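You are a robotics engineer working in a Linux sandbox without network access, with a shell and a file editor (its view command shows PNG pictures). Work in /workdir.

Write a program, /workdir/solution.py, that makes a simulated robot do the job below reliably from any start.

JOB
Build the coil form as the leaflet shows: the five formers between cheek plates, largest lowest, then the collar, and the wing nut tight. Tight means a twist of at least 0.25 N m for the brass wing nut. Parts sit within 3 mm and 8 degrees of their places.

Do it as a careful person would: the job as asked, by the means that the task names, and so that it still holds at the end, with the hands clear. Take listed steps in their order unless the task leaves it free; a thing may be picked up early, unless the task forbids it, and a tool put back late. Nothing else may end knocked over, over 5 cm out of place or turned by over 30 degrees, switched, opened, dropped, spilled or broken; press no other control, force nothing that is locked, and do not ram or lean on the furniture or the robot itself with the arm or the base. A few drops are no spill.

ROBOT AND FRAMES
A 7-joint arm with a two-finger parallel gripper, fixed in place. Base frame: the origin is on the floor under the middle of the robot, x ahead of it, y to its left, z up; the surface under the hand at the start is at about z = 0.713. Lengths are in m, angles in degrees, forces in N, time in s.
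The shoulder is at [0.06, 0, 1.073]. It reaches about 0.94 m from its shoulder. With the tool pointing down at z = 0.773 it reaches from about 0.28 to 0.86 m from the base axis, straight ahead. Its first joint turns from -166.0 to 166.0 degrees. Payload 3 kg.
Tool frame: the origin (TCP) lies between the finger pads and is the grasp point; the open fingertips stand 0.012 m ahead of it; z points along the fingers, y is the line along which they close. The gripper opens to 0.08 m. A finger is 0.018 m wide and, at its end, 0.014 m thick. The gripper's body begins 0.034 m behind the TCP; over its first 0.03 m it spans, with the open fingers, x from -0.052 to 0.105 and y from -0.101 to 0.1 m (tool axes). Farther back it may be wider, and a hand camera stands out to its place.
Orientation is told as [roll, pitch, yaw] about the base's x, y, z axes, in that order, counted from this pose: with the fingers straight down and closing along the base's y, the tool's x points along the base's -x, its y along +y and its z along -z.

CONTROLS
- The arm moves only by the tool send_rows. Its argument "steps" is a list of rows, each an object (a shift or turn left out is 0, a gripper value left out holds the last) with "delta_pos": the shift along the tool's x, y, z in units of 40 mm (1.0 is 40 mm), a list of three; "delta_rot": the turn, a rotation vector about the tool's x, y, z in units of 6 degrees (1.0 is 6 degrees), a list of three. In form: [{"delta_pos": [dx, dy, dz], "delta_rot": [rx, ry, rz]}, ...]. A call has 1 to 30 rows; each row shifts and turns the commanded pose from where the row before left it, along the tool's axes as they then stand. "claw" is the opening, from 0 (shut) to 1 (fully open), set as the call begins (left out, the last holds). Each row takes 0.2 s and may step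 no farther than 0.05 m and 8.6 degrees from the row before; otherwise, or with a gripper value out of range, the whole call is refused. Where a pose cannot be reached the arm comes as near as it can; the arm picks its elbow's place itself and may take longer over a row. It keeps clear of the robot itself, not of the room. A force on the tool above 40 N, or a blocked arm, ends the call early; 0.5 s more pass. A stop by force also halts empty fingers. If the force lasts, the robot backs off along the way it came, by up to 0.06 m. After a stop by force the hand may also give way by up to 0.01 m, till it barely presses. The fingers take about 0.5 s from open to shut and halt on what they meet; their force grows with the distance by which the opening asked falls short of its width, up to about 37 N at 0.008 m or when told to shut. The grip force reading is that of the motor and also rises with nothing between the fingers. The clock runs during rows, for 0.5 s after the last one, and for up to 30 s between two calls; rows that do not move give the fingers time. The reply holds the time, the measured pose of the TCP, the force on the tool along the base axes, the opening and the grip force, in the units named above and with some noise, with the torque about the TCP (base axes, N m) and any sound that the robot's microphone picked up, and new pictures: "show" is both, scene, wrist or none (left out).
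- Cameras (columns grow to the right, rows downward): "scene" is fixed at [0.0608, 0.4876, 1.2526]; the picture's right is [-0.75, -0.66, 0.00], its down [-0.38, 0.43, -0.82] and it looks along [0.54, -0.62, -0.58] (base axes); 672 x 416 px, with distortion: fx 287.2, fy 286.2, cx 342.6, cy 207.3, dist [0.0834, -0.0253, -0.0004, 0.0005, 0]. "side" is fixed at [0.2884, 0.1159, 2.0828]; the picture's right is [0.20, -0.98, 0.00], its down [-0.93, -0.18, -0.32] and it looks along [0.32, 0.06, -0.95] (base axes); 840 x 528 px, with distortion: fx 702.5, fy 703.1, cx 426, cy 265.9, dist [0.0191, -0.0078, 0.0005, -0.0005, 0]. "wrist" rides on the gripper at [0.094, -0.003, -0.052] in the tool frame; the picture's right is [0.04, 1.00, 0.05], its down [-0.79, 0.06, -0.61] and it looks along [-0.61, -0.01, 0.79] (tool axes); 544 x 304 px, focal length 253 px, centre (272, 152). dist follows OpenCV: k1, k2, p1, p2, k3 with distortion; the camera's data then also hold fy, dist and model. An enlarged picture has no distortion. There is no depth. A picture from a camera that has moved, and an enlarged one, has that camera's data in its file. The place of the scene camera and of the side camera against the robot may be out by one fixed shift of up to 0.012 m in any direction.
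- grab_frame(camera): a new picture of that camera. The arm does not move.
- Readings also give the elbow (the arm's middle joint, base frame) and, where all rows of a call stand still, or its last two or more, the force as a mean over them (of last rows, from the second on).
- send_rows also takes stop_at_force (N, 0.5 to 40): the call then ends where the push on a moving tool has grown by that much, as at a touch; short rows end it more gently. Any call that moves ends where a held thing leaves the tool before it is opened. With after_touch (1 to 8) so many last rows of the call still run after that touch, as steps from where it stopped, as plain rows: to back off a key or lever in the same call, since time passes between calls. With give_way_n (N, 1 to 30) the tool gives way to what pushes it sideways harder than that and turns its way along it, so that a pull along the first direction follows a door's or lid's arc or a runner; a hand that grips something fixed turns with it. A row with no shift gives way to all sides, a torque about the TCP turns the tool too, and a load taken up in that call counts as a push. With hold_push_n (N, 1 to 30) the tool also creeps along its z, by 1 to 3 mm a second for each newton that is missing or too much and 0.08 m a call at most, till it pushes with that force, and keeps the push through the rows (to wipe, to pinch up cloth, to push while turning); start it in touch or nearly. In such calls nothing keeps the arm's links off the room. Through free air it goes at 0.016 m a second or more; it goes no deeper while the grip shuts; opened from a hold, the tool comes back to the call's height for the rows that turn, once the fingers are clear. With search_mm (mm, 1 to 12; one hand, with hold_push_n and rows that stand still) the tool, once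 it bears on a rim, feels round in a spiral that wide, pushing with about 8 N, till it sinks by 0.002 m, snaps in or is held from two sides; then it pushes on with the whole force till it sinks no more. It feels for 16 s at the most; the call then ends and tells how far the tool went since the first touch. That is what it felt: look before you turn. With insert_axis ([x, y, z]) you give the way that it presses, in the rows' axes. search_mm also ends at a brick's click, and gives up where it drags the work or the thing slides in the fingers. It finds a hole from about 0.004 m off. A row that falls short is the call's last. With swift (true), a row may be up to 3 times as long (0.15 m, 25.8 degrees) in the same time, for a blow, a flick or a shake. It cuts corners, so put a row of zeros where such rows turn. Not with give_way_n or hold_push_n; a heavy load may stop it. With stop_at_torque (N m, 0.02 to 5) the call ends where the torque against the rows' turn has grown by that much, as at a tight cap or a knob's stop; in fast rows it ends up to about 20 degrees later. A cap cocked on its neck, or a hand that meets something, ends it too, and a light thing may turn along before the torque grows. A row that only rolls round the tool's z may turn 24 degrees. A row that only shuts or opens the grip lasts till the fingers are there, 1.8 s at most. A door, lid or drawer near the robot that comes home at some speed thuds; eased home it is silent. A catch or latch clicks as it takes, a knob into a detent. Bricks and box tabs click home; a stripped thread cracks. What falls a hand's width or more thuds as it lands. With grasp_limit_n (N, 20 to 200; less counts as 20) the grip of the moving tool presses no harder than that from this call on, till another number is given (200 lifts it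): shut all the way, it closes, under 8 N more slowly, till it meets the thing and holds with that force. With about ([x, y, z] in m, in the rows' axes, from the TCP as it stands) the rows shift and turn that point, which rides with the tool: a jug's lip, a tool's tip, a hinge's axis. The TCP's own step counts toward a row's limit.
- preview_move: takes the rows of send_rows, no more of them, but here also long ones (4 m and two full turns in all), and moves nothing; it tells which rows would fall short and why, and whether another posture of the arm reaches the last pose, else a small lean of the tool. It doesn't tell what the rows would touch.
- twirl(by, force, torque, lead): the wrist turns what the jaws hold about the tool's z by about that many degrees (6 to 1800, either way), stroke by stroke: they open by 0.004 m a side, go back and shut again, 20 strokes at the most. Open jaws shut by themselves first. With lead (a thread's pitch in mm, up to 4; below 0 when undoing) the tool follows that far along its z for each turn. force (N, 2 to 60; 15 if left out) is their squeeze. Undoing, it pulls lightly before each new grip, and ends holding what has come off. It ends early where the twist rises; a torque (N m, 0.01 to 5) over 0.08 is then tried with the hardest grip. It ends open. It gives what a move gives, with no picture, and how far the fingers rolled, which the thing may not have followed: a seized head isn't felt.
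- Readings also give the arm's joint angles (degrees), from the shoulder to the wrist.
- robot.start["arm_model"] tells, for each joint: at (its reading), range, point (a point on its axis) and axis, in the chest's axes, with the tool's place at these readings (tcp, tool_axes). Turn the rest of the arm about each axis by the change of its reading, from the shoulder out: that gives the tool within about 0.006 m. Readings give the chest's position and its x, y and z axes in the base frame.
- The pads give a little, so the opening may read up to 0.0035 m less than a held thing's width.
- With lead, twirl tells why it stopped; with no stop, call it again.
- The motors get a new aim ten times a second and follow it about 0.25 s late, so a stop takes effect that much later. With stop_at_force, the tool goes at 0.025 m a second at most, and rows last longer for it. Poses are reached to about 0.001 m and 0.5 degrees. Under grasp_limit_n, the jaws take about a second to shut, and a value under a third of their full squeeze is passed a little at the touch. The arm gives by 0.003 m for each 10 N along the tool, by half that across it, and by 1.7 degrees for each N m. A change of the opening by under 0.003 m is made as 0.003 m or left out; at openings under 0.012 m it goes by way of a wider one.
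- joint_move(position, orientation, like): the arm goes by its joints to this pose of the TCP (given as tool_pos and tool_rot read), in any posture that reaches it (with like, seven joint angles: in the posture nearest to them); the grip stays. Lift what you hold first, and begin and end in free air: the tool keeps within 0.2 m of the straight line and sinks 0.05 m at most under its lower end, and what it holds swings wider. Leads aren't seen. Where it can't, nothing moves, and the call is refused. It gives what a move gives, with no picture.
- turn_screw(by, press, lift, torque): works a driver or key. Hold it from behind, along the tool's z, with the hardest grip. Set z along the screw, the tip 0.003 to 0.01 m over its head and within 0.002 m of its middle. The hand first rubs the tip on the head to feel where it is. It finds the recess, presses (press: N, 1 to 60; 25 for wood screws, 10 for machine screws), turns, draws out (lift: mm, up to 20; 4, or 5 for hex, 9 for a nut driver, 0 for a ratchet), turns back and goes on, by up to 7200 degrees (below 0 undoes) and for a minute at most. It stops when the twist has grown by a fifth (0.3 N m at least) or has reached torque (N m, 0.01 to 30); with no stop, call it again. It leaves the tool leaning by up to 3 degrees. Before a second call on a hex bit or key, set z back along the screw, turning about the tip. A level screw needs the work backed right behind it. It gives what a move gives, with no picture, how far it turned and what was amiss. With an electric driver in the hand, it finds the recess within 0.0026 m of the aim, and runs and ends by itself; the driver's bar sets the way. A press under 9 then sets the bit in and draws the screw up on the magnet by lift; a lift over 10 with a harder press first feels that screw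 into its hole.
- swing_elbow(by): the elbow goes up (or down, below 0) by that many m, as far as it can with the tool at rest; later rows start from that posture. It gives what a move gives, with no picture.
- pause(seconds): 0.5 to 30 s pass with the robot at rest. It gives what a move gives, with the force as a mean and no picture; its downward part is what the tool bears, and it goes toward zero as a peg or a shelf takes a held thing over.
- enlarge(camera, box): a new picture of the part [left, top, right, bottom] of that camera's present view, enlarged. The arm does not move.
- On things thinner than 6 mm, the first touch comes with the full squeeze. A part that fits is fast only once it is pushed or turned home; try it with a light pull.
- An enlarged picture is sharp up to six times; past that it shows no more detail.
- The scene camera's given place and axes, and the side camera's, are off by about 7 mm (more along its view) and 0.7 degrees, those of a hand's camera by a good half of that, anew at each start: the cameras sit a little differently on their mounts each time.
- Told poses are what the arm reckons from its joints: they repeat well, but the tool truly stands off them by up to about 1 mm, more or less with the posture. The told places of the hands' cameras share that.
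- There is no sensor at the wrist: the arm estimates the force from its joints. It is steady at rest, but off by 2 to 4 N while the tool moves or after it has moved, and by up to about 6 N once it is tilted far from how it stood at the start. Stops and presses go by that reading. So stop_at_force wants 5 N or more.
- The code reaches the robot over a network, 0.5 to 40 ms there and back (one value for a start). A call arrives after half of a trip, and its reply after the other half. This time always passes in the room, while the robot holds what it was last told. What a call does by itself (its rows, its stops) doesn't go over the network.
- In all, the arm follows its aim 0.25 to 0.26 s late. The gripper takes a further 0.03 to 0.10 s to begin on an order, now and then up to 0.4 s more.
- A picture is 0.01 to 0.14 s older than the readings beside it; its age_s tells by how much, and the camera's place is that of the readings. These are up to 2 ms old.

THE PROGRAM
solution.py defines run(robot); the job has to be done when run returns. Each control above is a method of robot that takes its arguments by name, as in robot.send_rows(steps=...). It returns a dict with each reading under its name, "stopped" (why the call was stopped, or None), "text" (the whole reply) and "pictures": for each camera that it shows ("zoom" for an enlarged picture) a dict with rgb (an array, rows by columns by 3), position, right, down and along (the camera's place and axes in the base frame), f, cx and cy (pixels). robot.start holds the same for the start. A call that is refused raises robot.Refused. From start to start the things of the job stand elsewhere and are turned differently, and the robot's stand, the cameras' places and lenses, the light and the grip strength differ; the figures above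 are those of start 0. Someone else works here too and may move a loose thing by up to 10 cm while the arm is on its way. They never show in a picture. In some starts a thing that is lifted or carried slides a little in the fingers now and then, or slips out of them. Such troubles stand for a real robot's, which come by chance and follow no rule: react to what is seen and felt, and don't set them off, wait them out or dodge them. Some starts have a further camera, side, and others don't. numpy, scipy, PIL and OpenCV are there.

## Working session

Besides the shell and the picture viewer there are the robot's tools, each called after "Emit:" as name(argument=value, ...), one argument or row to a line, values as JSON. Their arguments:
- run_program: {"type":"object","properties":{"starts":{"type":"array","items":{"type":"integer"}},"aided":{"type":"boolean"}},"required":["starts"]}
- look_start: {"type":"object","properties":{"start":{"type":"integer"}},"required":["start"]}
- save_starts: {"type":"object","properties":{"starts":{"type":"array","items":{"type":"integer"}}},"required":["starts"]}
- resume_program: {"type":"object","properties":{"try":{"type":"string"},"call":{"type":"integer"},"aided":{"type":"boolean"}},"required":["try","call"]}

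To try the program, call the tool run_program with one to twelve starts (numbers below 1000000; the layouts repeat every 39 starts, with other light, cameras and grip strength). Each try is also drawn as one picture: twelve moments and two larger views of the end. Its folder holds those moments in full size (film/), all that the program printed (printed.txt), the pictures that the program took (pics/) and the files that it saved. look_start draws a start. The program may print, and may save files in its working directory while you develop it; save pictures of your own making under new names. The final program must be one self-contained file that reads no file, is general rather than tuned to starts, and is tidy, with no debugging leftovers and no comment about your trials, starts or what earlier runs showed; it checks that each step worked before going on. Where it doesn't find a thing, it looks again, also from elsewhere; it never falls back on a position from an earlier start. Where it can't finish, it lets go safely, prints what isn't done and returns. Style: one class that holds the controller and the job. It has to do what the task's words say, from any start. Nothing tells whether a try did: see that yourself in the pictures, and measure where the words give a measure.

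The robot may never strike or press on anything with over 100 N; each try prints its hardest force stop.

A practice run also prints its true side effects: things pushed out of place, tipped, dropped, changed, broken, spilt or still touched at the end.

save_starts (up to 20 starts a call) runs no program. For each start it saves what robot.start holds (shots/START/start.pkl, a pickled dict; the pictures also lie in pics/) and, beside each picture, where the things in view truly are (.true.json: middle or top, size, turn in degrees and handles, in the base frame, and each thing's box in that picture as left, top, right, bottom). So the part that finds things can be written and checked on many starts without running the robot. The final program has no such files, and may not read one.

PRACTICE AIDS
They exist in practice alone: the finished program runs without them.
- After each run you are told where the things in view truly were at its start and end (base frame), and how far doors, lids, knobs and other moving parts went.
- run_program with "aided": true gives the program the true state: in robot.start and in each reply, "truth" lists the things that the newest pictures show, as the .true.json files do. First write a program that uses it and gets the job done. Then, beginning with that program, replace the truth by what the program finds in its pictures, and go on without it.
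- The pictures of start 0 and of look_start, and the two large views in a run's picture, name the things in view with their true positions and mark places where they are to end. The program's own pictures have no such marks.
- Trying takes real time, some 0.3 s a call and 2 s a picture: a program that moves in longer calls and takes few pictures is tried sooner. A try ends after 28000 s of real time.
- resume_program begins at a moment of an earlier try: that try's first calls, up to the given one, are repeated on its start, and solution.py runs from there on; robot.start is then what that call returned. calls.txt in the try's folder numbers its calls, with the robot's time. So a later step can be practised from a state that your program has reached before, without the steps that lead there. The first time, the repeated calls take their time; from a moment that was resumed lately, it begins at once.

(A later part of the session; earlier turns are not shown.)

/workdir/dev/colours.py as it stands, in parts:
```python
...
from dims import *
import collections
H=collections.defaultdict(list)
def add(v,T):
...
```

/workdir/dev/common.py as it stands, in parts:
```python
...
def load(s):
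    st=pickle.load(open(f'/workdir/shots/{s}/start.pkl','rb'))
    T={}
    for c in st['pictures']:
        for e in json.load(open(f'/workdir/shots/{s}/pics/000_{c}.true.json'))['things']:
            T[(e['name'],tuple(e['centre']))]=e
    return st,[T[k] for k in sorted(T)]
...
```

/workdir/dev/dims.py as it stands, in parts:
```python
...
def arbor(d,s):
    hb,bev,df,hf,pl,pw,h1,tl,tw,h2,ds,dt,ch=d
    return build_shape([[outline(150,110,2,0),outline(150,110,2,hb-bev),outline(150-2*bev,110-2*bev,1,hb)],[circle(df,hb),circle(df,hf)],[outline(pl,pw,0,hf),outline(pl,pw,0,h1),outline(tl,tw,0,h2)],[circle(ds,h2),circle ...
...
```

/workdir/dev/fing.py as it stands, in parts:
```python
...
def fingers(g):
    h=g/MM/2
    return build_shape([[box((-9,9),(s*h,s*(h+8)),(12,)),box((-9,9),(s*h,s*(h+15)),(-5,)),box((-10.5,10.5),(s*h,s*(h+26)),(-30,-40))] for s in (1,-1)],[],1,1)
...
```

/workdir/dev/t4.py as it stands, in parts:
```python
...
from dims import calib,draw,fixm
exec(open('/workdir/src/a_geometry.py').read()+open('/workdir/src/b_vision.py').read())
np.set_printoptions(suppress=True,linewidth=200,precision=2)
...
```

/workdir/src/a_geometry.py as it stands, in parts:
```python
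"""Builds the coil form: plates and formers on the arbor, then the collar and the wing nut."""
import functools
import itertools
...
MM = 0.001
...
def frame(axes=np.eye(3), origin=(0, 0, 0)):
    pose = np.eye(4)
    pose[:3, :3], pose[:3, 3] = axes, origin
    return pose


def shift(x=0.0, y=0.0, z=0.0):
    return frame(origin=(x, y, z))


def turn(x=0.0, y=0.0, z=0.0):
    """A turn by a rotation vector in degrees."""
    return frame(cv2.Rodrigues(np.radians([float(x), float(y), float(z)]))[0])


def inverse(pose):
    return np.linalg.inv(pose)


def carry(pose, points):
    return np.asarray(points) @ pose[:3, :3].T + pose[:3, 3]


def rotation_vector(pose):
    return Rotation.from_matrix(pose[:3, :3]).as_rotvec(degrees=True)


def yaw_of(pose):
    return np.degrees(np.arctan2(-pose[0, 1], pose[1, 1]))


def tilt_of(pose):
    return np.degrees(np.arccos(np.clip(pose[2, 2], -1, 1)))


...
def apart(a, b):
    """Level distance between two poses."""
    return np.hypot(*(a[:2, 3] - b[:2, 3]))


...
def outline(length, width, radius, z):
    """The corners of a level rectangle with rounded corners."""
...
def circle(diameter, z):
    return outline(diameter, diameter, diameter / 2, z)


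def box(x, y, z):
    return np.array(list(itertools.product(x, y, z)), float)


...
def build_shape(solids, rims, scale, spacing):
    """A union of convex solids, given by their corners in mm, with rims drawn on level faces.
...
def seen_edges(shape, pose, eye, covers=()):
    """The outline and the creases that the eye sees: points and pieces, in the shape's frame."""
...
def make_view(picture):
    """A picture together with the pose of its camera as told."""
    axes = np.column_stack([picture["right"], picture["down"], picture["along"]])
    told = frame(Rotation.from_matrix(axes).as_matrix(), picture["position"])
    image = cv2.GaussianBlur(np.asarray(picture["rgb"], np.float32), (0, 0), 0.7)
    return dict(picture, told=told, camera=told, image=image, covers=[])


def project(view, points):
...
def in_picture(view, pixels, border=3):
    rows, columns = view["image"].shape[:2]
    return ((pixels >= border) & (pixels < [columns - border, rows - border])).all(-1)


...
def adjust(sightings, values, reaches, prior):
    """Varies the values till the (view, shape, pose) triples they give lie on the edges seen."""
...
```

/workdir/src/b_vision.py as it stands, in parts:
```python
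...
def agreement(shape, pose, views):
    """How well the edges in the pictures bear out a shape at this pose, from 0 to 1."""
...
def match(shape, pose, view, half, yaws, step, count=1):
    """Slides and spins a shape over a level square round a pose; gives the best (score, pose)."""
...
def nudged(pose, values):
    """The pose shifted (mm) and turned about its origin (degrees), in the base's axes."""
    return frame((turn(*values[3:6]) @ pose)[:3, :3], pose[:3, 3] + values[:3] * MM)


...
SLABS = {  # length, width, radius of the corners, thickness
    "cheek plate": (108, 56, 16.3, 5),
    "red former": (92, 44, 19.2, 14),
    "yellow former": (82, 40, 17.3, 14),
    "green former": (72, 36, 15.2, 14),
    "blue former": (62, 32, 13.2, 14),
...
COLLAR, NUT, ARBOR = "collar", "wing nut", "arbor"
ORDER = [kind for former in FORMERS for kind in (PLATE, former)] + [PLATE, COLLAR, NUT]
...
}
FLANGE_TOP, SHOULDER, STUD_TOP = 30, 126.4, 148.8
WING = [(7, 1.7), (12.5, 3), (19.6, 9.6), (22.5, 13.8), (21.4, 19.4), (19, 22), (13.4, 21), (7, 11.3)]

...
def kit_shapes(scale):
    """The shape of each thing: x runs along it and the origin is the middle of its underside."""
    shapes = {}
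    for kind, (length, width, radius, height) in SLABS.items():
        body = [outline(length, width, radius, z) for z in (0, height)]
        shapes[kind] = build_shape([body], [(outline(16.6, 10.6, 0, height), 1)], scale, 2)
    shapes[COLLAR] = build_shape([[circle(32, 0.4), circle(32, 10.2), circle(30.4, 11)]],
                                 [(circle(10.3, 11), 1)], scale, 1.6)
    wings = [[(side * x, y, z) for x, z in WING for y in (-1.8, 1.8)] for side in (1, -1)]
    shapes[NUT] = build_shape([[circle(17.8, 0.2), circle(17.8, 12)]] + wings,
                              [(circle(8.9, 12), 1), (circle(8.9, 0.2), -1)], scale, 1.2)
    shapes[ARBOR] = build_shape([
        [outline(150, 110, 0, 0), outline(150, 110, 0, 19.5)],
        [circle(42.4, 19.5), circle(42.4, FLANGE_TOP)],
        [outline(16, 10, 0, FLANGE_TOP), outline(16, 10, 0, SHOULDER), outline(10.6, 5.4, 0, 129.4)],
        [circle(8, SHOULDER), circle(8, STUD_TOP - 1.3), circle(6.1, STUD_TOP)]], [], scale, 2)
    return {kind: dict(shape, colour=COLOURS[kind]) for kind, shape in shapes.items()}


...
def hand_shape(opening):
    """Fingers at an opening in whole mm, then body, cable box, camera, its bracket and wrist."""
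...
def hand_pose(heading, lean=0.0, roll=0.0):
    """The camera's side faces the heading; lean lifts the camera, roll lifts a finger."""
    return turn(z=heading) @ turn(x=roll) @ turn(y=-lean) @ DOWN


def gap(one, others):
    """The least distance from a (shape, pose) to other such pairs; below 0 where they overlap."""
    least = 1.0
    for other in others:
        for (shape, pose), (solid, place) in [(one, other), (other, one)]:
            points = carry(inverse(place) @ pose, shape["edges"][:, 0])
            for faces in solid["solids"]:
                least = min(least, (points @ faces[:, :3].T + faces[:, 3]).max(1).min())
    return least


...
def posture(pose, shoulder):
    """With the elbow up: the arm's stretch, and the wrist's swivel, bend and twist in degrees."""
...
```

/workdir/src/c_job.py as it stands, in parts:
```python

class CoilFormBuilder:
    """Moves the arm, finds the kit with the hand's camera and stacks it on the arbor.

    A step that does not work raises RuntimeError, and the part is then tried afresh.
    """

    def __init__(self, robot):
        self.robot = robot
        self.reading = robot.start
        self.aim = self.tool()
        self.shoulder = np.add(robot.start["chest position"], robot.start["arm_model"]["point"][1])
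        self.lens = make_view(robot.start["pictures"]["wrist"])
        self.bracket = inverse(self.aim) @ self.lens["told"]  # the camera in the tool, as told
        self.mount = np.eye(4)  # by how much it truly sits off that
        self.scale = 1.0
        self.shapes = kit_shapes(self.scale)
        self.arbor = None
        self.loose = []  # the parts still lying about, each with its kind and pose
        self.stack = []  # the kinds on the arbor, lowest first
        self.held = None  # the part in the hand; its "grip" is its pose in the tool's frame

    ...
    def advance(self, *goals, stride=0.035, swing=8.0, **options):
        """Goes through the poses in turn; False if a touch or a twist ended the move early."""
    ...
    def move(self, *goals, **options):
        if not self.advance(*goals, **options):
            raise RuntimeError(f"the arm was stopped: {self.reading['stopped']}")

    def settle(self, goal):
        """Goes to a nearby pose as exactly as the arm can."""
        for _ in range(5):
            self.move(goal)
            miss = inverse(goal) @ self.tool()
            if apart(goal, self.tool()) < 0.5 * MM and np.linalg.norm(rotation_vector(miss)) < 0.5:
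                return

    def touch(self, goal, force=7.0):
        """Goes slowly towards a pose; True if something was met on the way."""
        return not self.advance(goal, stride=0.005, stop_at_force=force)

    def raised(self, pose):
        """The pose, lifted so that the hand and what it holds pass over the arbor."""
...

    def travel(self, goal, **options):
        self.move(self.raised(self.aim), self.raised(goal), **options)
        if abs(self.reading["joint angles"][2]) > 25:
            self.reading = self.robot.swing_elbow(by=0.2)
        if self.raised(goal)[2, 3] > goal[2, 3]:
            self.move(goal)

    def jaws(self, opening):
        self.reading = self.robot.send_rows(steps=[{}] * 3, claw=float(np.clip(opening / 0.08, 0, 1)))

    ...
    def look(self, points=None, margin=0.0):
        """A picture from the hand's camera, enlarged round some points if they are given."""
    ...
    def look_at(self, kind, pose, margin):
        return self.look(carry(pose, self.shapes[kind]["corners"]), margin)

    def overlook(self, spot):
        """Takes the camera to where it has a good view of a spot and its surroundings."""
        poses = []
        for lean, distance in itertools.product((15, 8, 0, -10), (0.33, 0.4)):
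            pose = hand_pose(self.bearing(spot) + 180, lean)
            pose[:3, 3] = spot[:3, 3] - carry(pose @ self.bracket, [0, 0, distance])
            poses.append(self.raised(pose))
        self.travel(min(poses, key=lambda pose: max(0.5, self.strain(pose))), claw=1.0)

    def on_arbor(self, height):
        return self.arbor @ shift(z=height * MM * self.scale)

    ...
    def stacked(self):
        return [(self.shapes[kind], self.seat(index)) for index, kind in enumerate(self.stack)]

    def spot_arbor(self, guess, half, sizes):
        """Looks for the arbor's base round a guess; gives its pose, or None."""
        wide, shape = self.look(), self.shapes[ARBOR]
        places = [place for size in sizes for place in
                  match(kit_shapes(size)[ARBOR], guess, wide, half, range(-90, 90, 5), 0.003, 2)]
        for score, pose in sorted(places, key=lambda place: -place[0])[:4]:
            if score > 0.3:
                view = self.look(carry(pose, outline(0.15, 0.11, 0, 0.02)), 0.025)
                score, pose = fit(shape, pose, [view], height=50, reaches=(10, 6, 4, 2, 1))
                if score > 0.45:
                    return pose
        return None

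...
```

```bash
cd /workdir; python - <<'E'
p='/workdir/src/b_vision.py'; s=open(p).read()
s=s.replace('''    shapes[ARBOR] = build_shape([
        [outline(150, 110, 0, 0), outline(150, 110, 0, 19.5)],
        [circle(42.4, 19.5), circle(42.4, FLANGE_TOP)],
''','''    shapes[ARBOR] = build_shape([
        [outline(143.7 + 6 * np.cos(a), 103.7 + 6 * np.cos(a), 0, 12.6 + side * (6 + 3 * np.sin(a)))
         for a in np.radians([0, 30, 60, 90]) for side in (1, -1)],
        [circle(43.8, 21.6), circle(43.8, FLANGE_TOP - 0.7), circle(42.3, FLANGE_TOP)],
''')
s=s.replace('''FLANGE_TOP, SHOULDER, STUD_TOP = 30, 126.4, 148.8
''','''FLANGE_TOP, SHOULDER, STUD_TOP = 30, 126.4, 148.8  # heights on the arbor
BOARD_TOP, BATTEN_TOP = 9, 19  # heights over the bench at which the parts are laid out
''')
open(p,'w').write(s)
p='/workdir/src/c_job.py'; s=open(p).read()
a=s.index('    def spot_arbor')
s=s[:a]+'''    # ------------------------------------------------------------ the arbor

    def spot_arbor(self, guess, half, sizes):
        """Looks round a guess for the arbor's base, or for its top plate; gives its pose or None."""
        kind, mark = ARBOR, np.eye(4)
        if self.stack:
            kind = PLATE
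            mark = inverse(self.arbor) @ self.seat(min(10, (len(self.stack) - 1) // 2 * 2))
        wide = self.look()
        places = [place for size in sizes for place in
                  match(kit_shapes(size)[kind], guess @ mark, wide, half, range(-90, 90, 5), 0.0025, 2)]
        for score, pose in sorted(places, key=lambda place: -place[0])[:4]:
            if score > 0.3:
                pose = pose @ inverse(mark)
                score, pose = fit(self.shapes[ARBOR], pose, self.arbor_views(pose, 0.025)[:1],
                                  height=50, reaches=(10, 6, 4, 2, 1))
                if score > 0.45:
                    return pose
        return None

    def arbor_views(self, arbor, margin):
        """Close pictures of the arbor's base and of its stud."""
        base = carry(arbor, outline(150, 110, 0, 20) * MM * self.scale)
        stud = carry(arbor, box((-8, 8), (-8, 8), (110, STUD_TOP)) * MM * self.scale)
        views = [self.look(base, margin), self.look(stud, margin)]
        for view in views:
            view["covers"] += [(shape, arbor @ inverse(self.arbor) @ seat) for shape, seat in self.stacked()]
            if self.held:
                view["covers"].append((self.shapes[self.held["kind"]], self.tool() @ self.held["grip"]))
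        return views

    def find_arbor(self):
        """Looks along the bench from high up till the arbor is seen."""
        here = self.bearing(self.aim)
        bearings = sorted(range(-60, 121, 30), key=lambda bearing: abs(bearing - here) + abs(bearing - 30))
        for radius, bearing in itertools.product((0.47, 0.6), bearings):
            outward = shift(*self.shoulder[:2], self.bench) @ turn(z=bearing)
            self.travel(outward @ shift(radius, 0, 0.34) @ hand_pose(180, 5), claw=1.0)
            pose = self.spot_arbor(outward @ shift(radius + 0.12), 0.3, (0.93, 1.0, 1.07))
            if pose is not None:
                return pose
        raise RuntimeError("the arbor was not found")

    def calibrate(self):
        """Views the arbor from all round, to learn its place, the kit's size and how the camera sits."""
        first = self.find_arbor()
        corners = outline(0.15, 0.11, 0, 0.02)
        unsure = np.array([4, 4, 6, 0.5, 0.5, 0.5, 200, 200, 10, 20, 6])
        expected = np.r_[np.zeros(8), (self.bench - first[2, 3]) / MM, 0, 0]
        sightings, views = [], []

        def prior(values):
            return (values - expected) / unsure

        def adopt(values):
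            self.mount, self.scale = nudged(np.eye(4), values[:6]), 1 + values[10] / 100
            self.arbor = nudged(first, np.r_[values[6:9], 0, 0, values[9]])
            return self.arbor @ frame(np.eye(3) * self.scale)

        def discord(values):
            sized = adopt(values)
            return np.ravel([carry(inverse(told @ self.mount) @ sized, corners) - self.scale * seen
                             for told, seen in sightings]) / MM

        def reconcile(pose):
            told = self.tool() @ self.bracket
            sightings.append((told, carry(inverse(told @ self.mount) @ pose, corners * self.scale) / self.scale))
            values = least_squares(lambda v: np.r_[discord(v), prior(v)], expected).x
            if abs(discord(values)).max() > 6:
                raise RuntimeError("the arbor moved while it was being measured")
            self.shapes = kit_shapes(self.scale)
            return values

        def outlines(values):
            sized = adopt(values)
            return [(dict(view, camera=view["told"] @ self.mount), kit_shapes(1.0)[ARBOR], sized) for view in views]

        values = reconcile(first)
        for heading, lean, roll, *offset in STATIONS:
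            top = shift(*self.on_arbor(STUD_TOP)[:3, 3]) @ turn(z=self.bearing(self.arbor))
            station = self.drawn_in(self.raised(top @ shift(*offset) @ hand_pose(heading, lean, roll)))
            if self.strain(station) < 1:
                self.travel(station)
                pose = self.spot_arbor(self.arbor, 0.06, (self.scale,))
                if pose is None:
                    raise RuntimeError("the arbor was lost from view while it was being measured")
                values = reconcile(pose)
                views += self.arbor_views(self.arbor, 0.008)
        values = adjust(outlines, values, (3, 1.5, 0.8, 0.5), prior)
        scores = [agreement(shape, pose, [view]) for view, shape, pose in outlines(values)]
        self.shapes = kit_shapes(self.scale)
        if np.median(scores) < 0.5:
            raise RuntimeError("the arbor could not be measured")

    def refind_arbor(self):
        """Looks for an arbor that no longer stands where it stood."""
        for side in (0.16, -0.16, 0):
            self.overlook(self.beside(self.arbor, 0, side))
            pose = self.spot_arbor(self.arbor, 0.14, (self.scale,))
            if pose is not None:
                self.arbor = shift(*pose[:2, 3], self.arbor[2, 3]) @ turn(z=yaw_of(pose))
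                return
        raise RuntimeError("the arbor is not where it was")

    def measure_arbor(self, stance):
        """Measures the arbor from both sides of a stance, a pose of the tool in the arbor's frame."""
        stations = [self.drawn_in(self.raised(self.arbor @ stance @ shift(y=y))) for y in (0.08, -0.08)]
        views = []
        for station in sorted(stations, key=lambda pose: apart(pose, self.aim)):
            self.travel(station)
            views += self.arbor_views(self.arbor, 0.008)
        score, pose = fit(self.shapes[ARBOR], self.arbor, views, tilt=0.003, height=0.3)
        if min(score, agreement(self.shapes[ARBOR], pose, views[2:]) + 0.15) > 0.45:
            self.arbor = shift(*pose[:3, 3]) @ turn(z=yaw_of(pose))
            return True
        return False

    # ------------------------------------------------------------ the loose parts

    def inspect(self, kind, pose, half=0.012):
        """Takes a close look at a part expected near a pose; gives its exact pose or None."""
        shape = self.shapes[kind]
        view = self.look_at(kind, pose, half)
        view["covers"] += [(self.shapes[ARBOR], self.arbor)] + self.stacked()
        yaws = [0] if kind == COLLAR else range(-12, 13, 3)
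        rough, pose = match(shape, pose, view, half, yaws, 0.0007)[0]
        if rough < 0.2:
            return None
        score, pose = fit(shape, pose, [view])
        tilted_score, tilted = fit(shape, pose, [view], tilt=15, reaches=(5, 3, 1.5, 0.8, 0.5))
        if tilted_score > score + 0.05:
            score, pose = tilted_score, tilted
        return pose if score > 0.55 and -0.012 < pose[2, 3] - self.arbor[2, 3] < 0.06 else None

    def candidates(self, kind, spot, view):
        """Likely poses of a kind of part round a spot, the likeliest first."""
        shape = self.shapes[kind]
        level = shift(*spot[:2, 3], self.on_arbor(BATTEN_TOP if kind == PLATE else BOARD_TOP)[2, 3])
        if kind == NUT:
            places, lying = [], shift(z=0.009 * self.scale) @ turn(x=90)
            for x, y in itertools.product(np.arange(-0.18, 0.19, 0.09), repeat=2):
                places += match(shape, shift(x, y) @ level, view, 0.046, range(0, 180, 12), 0.0013)
                places += match(shape, shift(x, y) @ level @ lying, view, 0.046, range(0, 360, 12), 0.0013)
        else:
            places = match(shape, level, view, 0.24, [0] if kind == COLLAR else range(0, 180, 5), 0.0015, 12)
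        return [pose for score, pose in sorted(places, key=lambda place: -place[0]) if score > 0.3]

    def missing(self):
        """The kinds of the parts that are still needed but whose places are not known."""
        needed = collections.Counter(ORDER[len(self.stack):])
        return needed - collections.Counter(thing["kind"] for thing in self.loose)

    def vacant(self, pose):
        """Whether nothing known lies at this place."""
        return apart(pose, self.arbor) > 0.03 and all(
            apart(pose, thing["pose"]) > 0.02 or abs(pose[2, 3] - thing["pose"][2, 3]) > 0.012
            for thing in self.loose)

    def survey(self, spot, kinds=()):
        """Checks the things known round a spot, and looks there for those gone and for some kinds."""
        self.overlook(spot)
        view = self.look()
        view["covers"] += self.stacked()

        def doubtful(kind, pose):
            return (apart(pose, spot) < 0.25 and in_picture(view, project(view, pose[:3, 3]), 40)
                    and agreement(self.shapes[kind], pose, [view]) < 0.3)

        if doubtful(ARBOR, self.arbor):
            pose = self.spot_arbor(self.arbor, 0.14, (self.scale,))
            if pose is not None:
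                self.arbor = shift(*pose[:2, 3], self.arbor[2, 3]) @ turn(z=yaw_of(pose))
        kinds = set(kinds)
        for thing in [thing for thing in self.loose if doubtful(thing["kind"], thing["pose"])]:
            if not self.confirm(thing):
                kinds.add(thing["kind"])
        for kind in [kind for kind in self.missing() if kind in kinds]:
            misses = 0
            for rough in self.candidates(kind, spot, view):
                if self.missing()[kind] and misses < 4 and self.vacant(rough):
                    pose = self.inspect(kind, rough)
                    if pose is not None and self.vacant(pose):
                        self.loose.append({"kind": kind, "pose": pose})
                    else:
                        misses += 1

    def confirm(self, thing):
        """Measures a known part anew, and forgets it if it is not there."""
        pose = self.inspect(thing["kind"], thing["pose"])
        if pose is None:
            self.forget(thing)
        else:
            thing["pose"] = pose
        return pose is not None

    def forget(self, thing):
        self.loose = [other for other in self.loose if other is not thing]
        self.last_seen[thing["kind"]] = thing["pose"]

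    def search(self, kind):
        """Looks for a kind of part, first where it is likeliest, and notes its neighbours."""
        company = [PLATE] if kind == PLATE else FORMERS + [COLLAR, NUT]
        side = 1 if kind == PLATE else -1
        likeliest = self.last_seen.get(kind, self.beside(self.arbor, 0, 0.27 * side))
        spots = [self.beside(self.arbor, ahead, aside * side)
                 for ahead in (-0.13, 0.1) for aside in (0.36, 0.12, -0.12, -0.36)]
        for spot in [likeliest] + sorted(spots, key=lambda spot: apart(spot, likeliest)):
            if self.known(kind):
                return
            self.survey(shift(*spot[:2, 3], self.arbor[2, 3]), company)
        if not self.known(kind):
            raise RuntimeError(f"no {kind} was found")

    def known(self, kind):
        return [thing for thing in self.loose if thing["kind"] == kind]

    def obstacles(self, pose, but=None):
        """The things near a pose that the hand has to keep off."""
        things = [(self.shapes[thing["kind"]], thing["pose"]) for thing in self.loose if thing is not but]
        things += [(self.shapes[ARBOR], self.arbor)] + self.stacked()[::2]
        return [(shape, place) for shape, place in things if apart(place, pose) < 0.17 + shape["width"] / 2]

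    # ------------------------------------------------------------ gripping

    def grips(self, thing):
        """Ways to hold a part, as (cost, pose of the tool in the part's frame, width held)."""
        kind, size = thing["kind"], MM * self.scale
        if kind in SLABS:
            length, width, radius, _ = np.multiply(SLABS[kind], size)
            flat = length / 2 - radius
            on_battens = thing["pose"][2, 3] > self.on_arbor(BATTEN_TOP - 3)[2, 3]
            tips = 0.0015 if kind != PLATE else -0.0065 if on_battens else 0.0003
            ways = [(abs(lean - 20) / 60 + max(0.0, back + 0.009 - flat) * 60, end, back, lean)
                    for end in (0, 180) for lean in range(-10, 41, 10)
                    for back in (0.004, 0.7 * (flat - 0.009), flat - 0.009, flat - 0.003)]
        elif kind == COLLAR:
            width, tips = 32 * size, 0.0015
            ways = [(abs(lean - 10) / 60, end, 0.002, lean) for end in range(0, 360, 20) for lean in (0, 10, 25)]
        else:
            width, tips = 18 * size, 0.0025
            ways = [(0, end, 0, 0) for end in (0, 180)]
        for cost, end, back, lean in ways:
            yield cost, turn(z=end) @ shift(-back, 0, tips + tip_depth(lean)) @ hand_pose(0, lean), width

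    def release_height(self, grip):
        """How far over its seat a part so held must be let go, for the post to clear the hand."""
        heights, depth = np.arange(0, 0.13, 0.002), 0.0
        for half, top in [(8, SHOULDER), (-8, SHOULDER), (4, STUD_TOP), (-4, STUD_TOP)]:
            points = carry(grip, box((half * MM * self.scale,), (0,), heights))
            met = [(points @ faces[:, :3].T + faces[:, 3]).max(1) < 0.003 for faces in hand_shape(80)["solids"]]
            free = heights[np.any(met, 0)].min(initial=heights[-1])
            depth = max(depth, self.on_arbor(top)[2, 3] - free - self.seat(len(self.stack))[2, 3])
        return depth

    def seat_for(self, kind, grip):
        """Of the poses in which a part fits its seat, the easiest with this grip: (strain, pose)."""
        seat, lift = self.seat(len(self.stack)), self.on_arbor(STUD_TOP + 25)[2, 3]
        seats = [seat @ turn(z=spin) for spin in range(0, 360, 180 if kind in SLABS else 30)]

        def ease(pose):
            tool = pose @ inverse(grip)
            twist = posture(tool, self.shoulder)[3] - (START_TWIST if kind == NUT else 0)
            return self.strain(tool, shift(z=lift - pose[2, 3]) @ tool) + abs(twist) / 3000

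        return min([(ease(pose), pose) for pose in seats], key=lambda choice: choice[0])

    def plan_grip(self, thing):
        """The best way to take a part to the arbor: (cost, tool in the part's frame, width, opening)."""
        ways, best = [], (np.inf, None, None, None)
        for cost, tool, width in self.grips(thing):
            strain = self.strain(thing["pose"] @ tool)
            if strain < 1:
                strain = max(strain, self.seat_for(thing["kind"], inverse(tool))[0])
            if strain < 1:
                fall = max(0.0, self.release_height(inverse(tool)) - 0.015)
                ways.append((cost + strain + fall * 30, tool, width))
        obstacles = self.obstacles(thing["pose"], thing)
        for cost, tool, width in sorted(ways, key=lambda way: way[0]):
            if cost < best[0]:
                room = gap((hand_shape(round(width / MM)), thing["pose"] @ tool), obstacles)
                cost += max(0.0, 0.008 - room) ** 2 * 8e4
                if room > 0.0015 and cost < best[0]:
                    best = cost, tool, width, width + min(max(room, 0.003), 0.012)
        return best

    def close_in(self, thing, tool, opening):
        """Brings the open fingers round a part, after a last look at it from close by."""
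        before = thing["pose"]
        self.travel(self.drawn_in(self.raised(before @ tool)), claw=opening / 0.08)
        if self.touch(shift(z=0.045) @ before @ tool, 12):
            raise RuntimeError(f"something is in the way over the {thing['kind']}")
        if not self.confirm(thing) or apart(before, thing["pose"]) > 0.006:
            raise RuntimeError(f"the {thing['kind']} is not where it was")
        goal = thing["pose"] @ tool
        self.settle(shift(z=0.018) @ goal)
        if self.touch(goal):
            if self.aim[2, 3] - goal[2, 3] > 0.004:
                raise RuntimeError(f"the fingers landed on something beside the {thing['kind']}")
            self.move(shift(z=0.001) @ self.aim)

    def grasp(self, thing, tool, width, opening):
        """Grips a part and lifts it a little."""
        self.close_in(thing, tool, opening)
        grip = inverse(self.tool()) @ thing["pose"]
        grip[1, 3] = 0
        self.jaws(0)
        if abs(self.reading["grip_width"] + 0.001 - width) > 0.004:
            self.jaws(opening)
            raise RuntimeError(f"the fingers did not close on the {thing['kind']}")
        self.forget(thing)
        self.held = dict(thing, grip=grip, width=width, opening=opening)
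        self.move(shift(z=0.03) @ self.aim, stride=0.01)

    def fetch(self, kind):
        """Picks up the handiest part of a kind."""
        self.search(kind)
        thing = min(self.known(kind), key=lambda thing: self.plan_grip(thing)[0])
        self.survey(thing["pose"], self.missing().keys() & ({PLATE} if kind == PLATE else set(ORDER) - {PLATE}))
        if not any(thing is other for other in self.loose):
            raise RuntimeError(f"the {kind} is not where it was")
        cost, *way = self.plan_grip(thing)
        if cost == np.inf:
            raise RuntimeError(f"the {kind} cannot be gripped where it lies")
        self.grasp(thing, *way)

    def measure_grip(self):
        """Sees how the part now lies between the fingers."""
        shape, tool, pose = self.shapes[self.held["kind"]], self.tool(), self.tool() @ self.held["grip"]
        views = [self.look_at(self.held["kind"], pose, 0.012)]
        score, found = fit(shape, pose, views, tilt=2, height=2, reaches=(2, 1.2, 0.7, 0.4))
        if score < 0.5:
            raise RuntimeError(f"the {self.held['kind']} is not seen in the fingers")
        self.held["grip"] = inverse(tool) @ found

    def let_go(self, opening):
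        self.held = None
        self.jaws(opening)

    # ------------------------------------------------------------ stacking

    def line_up(self):
        """Holds the part exactly over the stud; gives the tool's pose with the part in its seat."""
        kind = self.held["kind"]
        for _ in range(3):
            seat = inverse(self.arbor) @ self.seat_for(kind, self.held["grip"])[1]
            if self.measure_arbor(seat @ inverse(self.held["grip"])):
                break
            self.refind_arbor()
        else:
            raise RuntimeError("the arbor could not be measured")
        seat = self.arbor @ seat
        depth = self.on_arbor(STUD_TOP)[2, 3] - seat[2, 3]
        self.move(self.raised(seat @ inverse(self.held["grip"])))
        self.measure_grip()
        self.settle(shift(z=depth + 0.004) @ seat @ inverse(self.held["grip"]))
        return seat @ inverse(self.held["grip"])

    def thread_on(self):
        """Lowers the part down the post as far as the hand can follow, and lets go."""
        kind, seated = self.held["kind"], self.line_up()
        goal = shift(z=max(0.001, self.release_height(self.held["grip"]))) @ seated
        if self.touch(goal, 8) and self.aim[2, 3] > goal[2, 3] + 0.002:
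            if (self.aim @ self.held["grip"])[2, 3] > self.on_arbor(SHOULDER - 4)[2, 3]:
                raise RuntimeError(f"the {kind} did not go over the post")
        self.let_go(self.held["width"] + 0.012)
        self.move(self.raised(self.aim))
        self.check_seated(kind)

    def check_seated(self, kind):
        seat = self.seat(len(self.stack))
        view = self.look_at(kind, seat, 0.012)
        view["covers"].append((self.shapes[ARBOR], self.arbor))
        score, pose = fit(self.shapes[kind], seat, [view])
        if score < 0.45 or np.linalg.norm(pose[:3, 3] - seat[:3, 3]) > 0.003:
            raise RuntimeError(f"the {kind} is not in its seat")
        self.stack.append(kind)

    def recover(self):
        """Gets the hand clear after a step that did not work."""
        if self.held and self.reading["grip_width"] < self.held["width"] - 0.006:
            self.last_seen[self.held["kind"]] = self.tool()
            self.held = None
        self.advance(self.raised(self.aim))

    def persist(self, step, *arguments):
        """Runs a step, and runs it afresh a few times if it does not work."""
        for tries_left in range(5, -1, -1):
            try:
                return step(*arguments)
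            except RuntimeError as trouble:
                if not tries_left:
                    raise
                print(f"Trying again: {trouble}.")
                self.recover()

    def add(self, kind):
        if not self.held:
            self.fetch(kind)
        self.thread_on()

    def build(self):
        self.persist(self.calibrate)
        for kind in ORDER[:-1]:
            self.persist(self.add, kind)
'''
s=s.replace('''        self.scale = 1.0
''','''        self.bench = self.shoulder[2] - 0.36  # a first guess at its height
        self.scale = 1.0
''')
s=s.replace('''        self.stack = []  #''','''        self.last_seen = {}  # where to begin looking for a kind of part that has gone
        self.stack = []  #''')
s=s.replace('''    def travel(self, goal, **options):
        self.move(self.raised(self.aim), self.raised(goal), **options)
        if abs(self.reading["joint angles"][2]) > 25:
            self.reading = self.robot.swing_elbow(by=0.2)
        if self.raised(goal)[2, 3] > goal[2, 3]:
            self.move(goal)
''','''    def beside(self, pose, ahead, left):
        """The pose shifted away from the robot and to the left, as the robot sees it."""
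        return shift(*carry(turn(z=self.bearing(pose)), [ahead, left, 0])) @ pose

    def drawn_in(self, pose):
        """The pose, brought nearer as far as the arm's length asks."""
        while posture(pose, self.shoulder)[0] > 0.71:
            pose = self.beside(pose, -0.004, 0)
        return pose

    def travel(self, goal, **options):
        """Goes up and across to over a pose, and keeps the elbow high."""
        self.move(self.raised(self.aim), self.raised(goal), **options)
        if abs(self.reading["joint angles"][2]) > 25:
            self.reading = self.robot.swing_elbow(by=0.2)
''')
s=s.replace('''        self.travel(min(poses, key=lambda pose: max(0.5, self.strain(pose))), claw=1.0)
''','''        pose = self.drawn_in(min(poses, key=lambda pose: max(0.5, self.strain(pose))))
        self.travel(pose, **({} if self.held else {"claw": 1.0}))
''')
s=s.replace('''

class CoilFormBuilder:''','''

STATIONS = [  # to view the arbor from: heading, lean, roll; place beyond, beside and over the stud
    (180, 5, 0, -0.04, 0, 0.15), (180, 0, 0, -0.03, 0.1, 0.11), (180, 0, 0, -0.03, -0.1, 0.11),
    (180, 0, -25, -0.02, -0.07, 0.06), (180, 0, 25, -0.02, 0.07, 0.06), (180, 25, 0, 0, 0, 0.05),
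    (180, -15, 0, -0.08, 0, 0.04), (270, 0, 0, 0, 0, 0.07), (180, 0, 0, 0, 0, 0.07),
    (90, 25, 0, 0, 0, 0.05), (90, 0, 0, 0, 0, 0.07), (10, 0, 0, 0, 0, 0.07)]
START_TWIST = -150  # the wrist's twist at the start of a stroke on the nut


class CoilFormBuilder:''')
open(p,'w').write(s)
p='/workdir/src/b_vision.py'; s=open(p).read()
s=s.replace('''def gap(one''','''def tip_depth(lean):
    """How far the fingers' lowest corner lies under the tool's origin."""
    return 0.012 * np.cos(np.radians(lean)) + 0.009 * abs(np.sin(np.radians(lean)))


def gap(one''')
open(p,'w').write(s)
p='/workdir/src/a_geometry.py'; s=open(p).read()
s=s.replace('import functools','import collections\nimport functools')
open(p,'w').write(s)
E
cat > dev/wrap.py <<'E'

# ======== development wrapper
import pickle,time,os,sys,traceback
np.set_printoptions(suppress=True,linewidth=200,precision=1)
LOG=open('log.txt','w'); T0=time.time(); os.makedirs('ov',exist_ok=True); NFIT=[0]; CALLS=[0]; CLOCK=[0]
def log(*a):
    LOG.write('%d %.0f '%(CALLS[0],CLOCK[0])+' '.join(str(x) for x in a)+'\n'); LOG.flush()
_print=print
def print(*a): log('PRINT',*a); _print(*a)
def P(p): return None if p is None else '%s y%.1f t%.1f'%(p[:3,3]*1e3,yaw_of(p),tilt_of(p))
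def draw(view,shape,pose):
    im=view['rgb'][...,::-1].copy(); Q,T=seen_edges(shape,pose,view['camera'][:3,3],view['covers'])
    for u in project(view,carry(pose,Q)):
        if abs(u).max()<5000: cv2.circle(im,tuple(int(a*16) for a in u),10,(255,0,255),-1,cv2.LINE_AA,4)
    return im
strip=lambda v:{k:a for k,a in v.items() if k not in('image','field')}
_fit=fit
def fit(shape,pose,views,**k):
    s,p=_fit(shape,pose,views,**k); NFIT[0]+=1; who=sys._getframe(1).f_code.co_name
    kind=[n for n,h in B[0].shapes.items() if h is shape]; kind=kind[0].split()[0] if kind else '?'
    if who=='inspect' and k.get('tilt') and s<LAST[0]+.05: return s,p
    LAST[0]=s
    log('  fit',NFIT[0],who,kind,'%.2f'%s,'d',(p[:3,3]-pose[:3,3])*1e3,rotation_vector(p@inverse(pose)))
    cv2.imwrite('ov/%03d_%s_%s.jpg'%(NFIT[0],who,kind),np.vstack([draw(v,shape,p) for v in views]),[1,85])
    if s<.6 or who in KEEP: pickle.dump((kind,pose,p,[dict(strip(v),covers=[({'solids':c['solids']},q) for c,q in v['covers']]) for v in views],B[0].scale,B[0].tool()),open('ov/%03d.pkl'%NFIT[0],'wb'))
    return s,p
B=[None]; LAST=[0]; KEEP=('measure_grip',)
class Spy:
    def __init__(s,r): s.r=r; s.start=r.start; s.Refused=r.Refused; s.truth=[]
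    def __getattr__(s,n):
        def f(**k):
            CALLS[0]+=1; r=getattr(s.r,n)(**k); CLOCK[0]=r.get('time_s',CLOCK[0])
            if r.get('truth'): s.truth=r['truth']
            if 'tool_pos' in r:
                extra=[l for l in r['text'].split('\n') if l.split(':')[0] not in('time_s','tool_pos','tool_rot','wrist_force','ft_torque','grip_width','finger_force','joint angles','elbow','chest position','chest axes') and not l.startswith(('joints allow','mean force'))]
                o={a:b for a,b in k.items() if a!='steps'}
                if n!='swing_elbow' and (extra or r['stopped'] or set(o)-{'claw'} or o.get('claw')==0): log('  call',n,o,np.array(r['tool_pos'])*1e3,'F',r['wrist_force'],'Tz',r['ft_torque'][2],'w',r['grip_width'],'q7',r['joint angles'][6],' | '.join(extra)[:260])
            return r
        return f
class Dev(CoilFormBuilder):
    def save(s,name): pickle.dump({k:v for k,v in s.__dict__.items() if k!='robot'},open(name+'.pkl','wb')); log('SAVED',name)
    def calibrate(s):
        super().calibrate(); log('CAL',P(s.arbor),'s %.4f'%s.scale,s.mount[:3,3]*1e3,rotation_vector(s.mount).round(2).tolist(),'real %.0f'%(time.time()-T0))
    def add(s,kind):
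        log('ADD',len(s.stack),kind,'real %.0f cpu %.0f'%(time.time()-T0,time.process_time()))
        s.save('st%d'%CALLS[0]); super().add(kind)
    def save(s,name): pickle.dump({k:v for k,v in s.__dict__.items() if k not in('robot','shapes','reading')}|{'lens':strip(s.lens)},open('ov/'+name+'.pkl','wb'))
    def grasp(s,thing,tool,width,opening):
        log(' grasp',thing['kind'],P(thing['pose']),'tool',P(tool),'open %.1f'%((opening-width)*1e3),'fall %.0f'%(s.release_height(inverse(tool))*1e3),np.array(posture(thing['pose']@tool,s.shoulder))*[1e3,1,1,1]); super().grasp(thing,tool,width,opening)
    def survey(s,spot,kinds=()):
        super().survey(spot,kinds); log(' survey',spot[:2,3]*1e3,'missing',dict(s.missing()))
def resume(robot,path):
    b=Dev.__new__(Dev); b.__dict__.update(pickle.load(open(path,'rb'))); b.robot=Spy(robot); b.shapes=kit_shapes(b.scale); b.lens=make_view(b.lens); B[0]=b
    b.reading=b.robot.send_rows(steps=[{}]); return b
def run(robot):
    b=B[0]=Dev(Spy(robot))
    try: b.build()
    except Exception: log(traceback.format_exc()); _print('CRASH')
    b.save('end'); log('END',b.stack and len(b.stack),'real %.0f cpu %.0f'%(time.time()-T0,time.process_time()))
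E
cat > dev/mk.sh <<'E'
cd /workdir; cat src/a_geometry.py src/b_vision.py src/c_job.py "$@" > solution.py; python -m py_compile solution.py
E
sh dev/mk.sh dev/wrap.py; python - <<'E'
exec(open('/workdir/src/a_geometry.py').read()+open('/workdir/src/b_vision.py').read())
print(hand_pose(180,0,-25).round(2))
E
```

```text
[[-1.    0.    0.    0.  ]
 [ 0.    0.91  0.42  0.  ]
 [ 0.    0.42 -0.91  0.  ]
 [ 0.    0.    0.    1.  ]]
```

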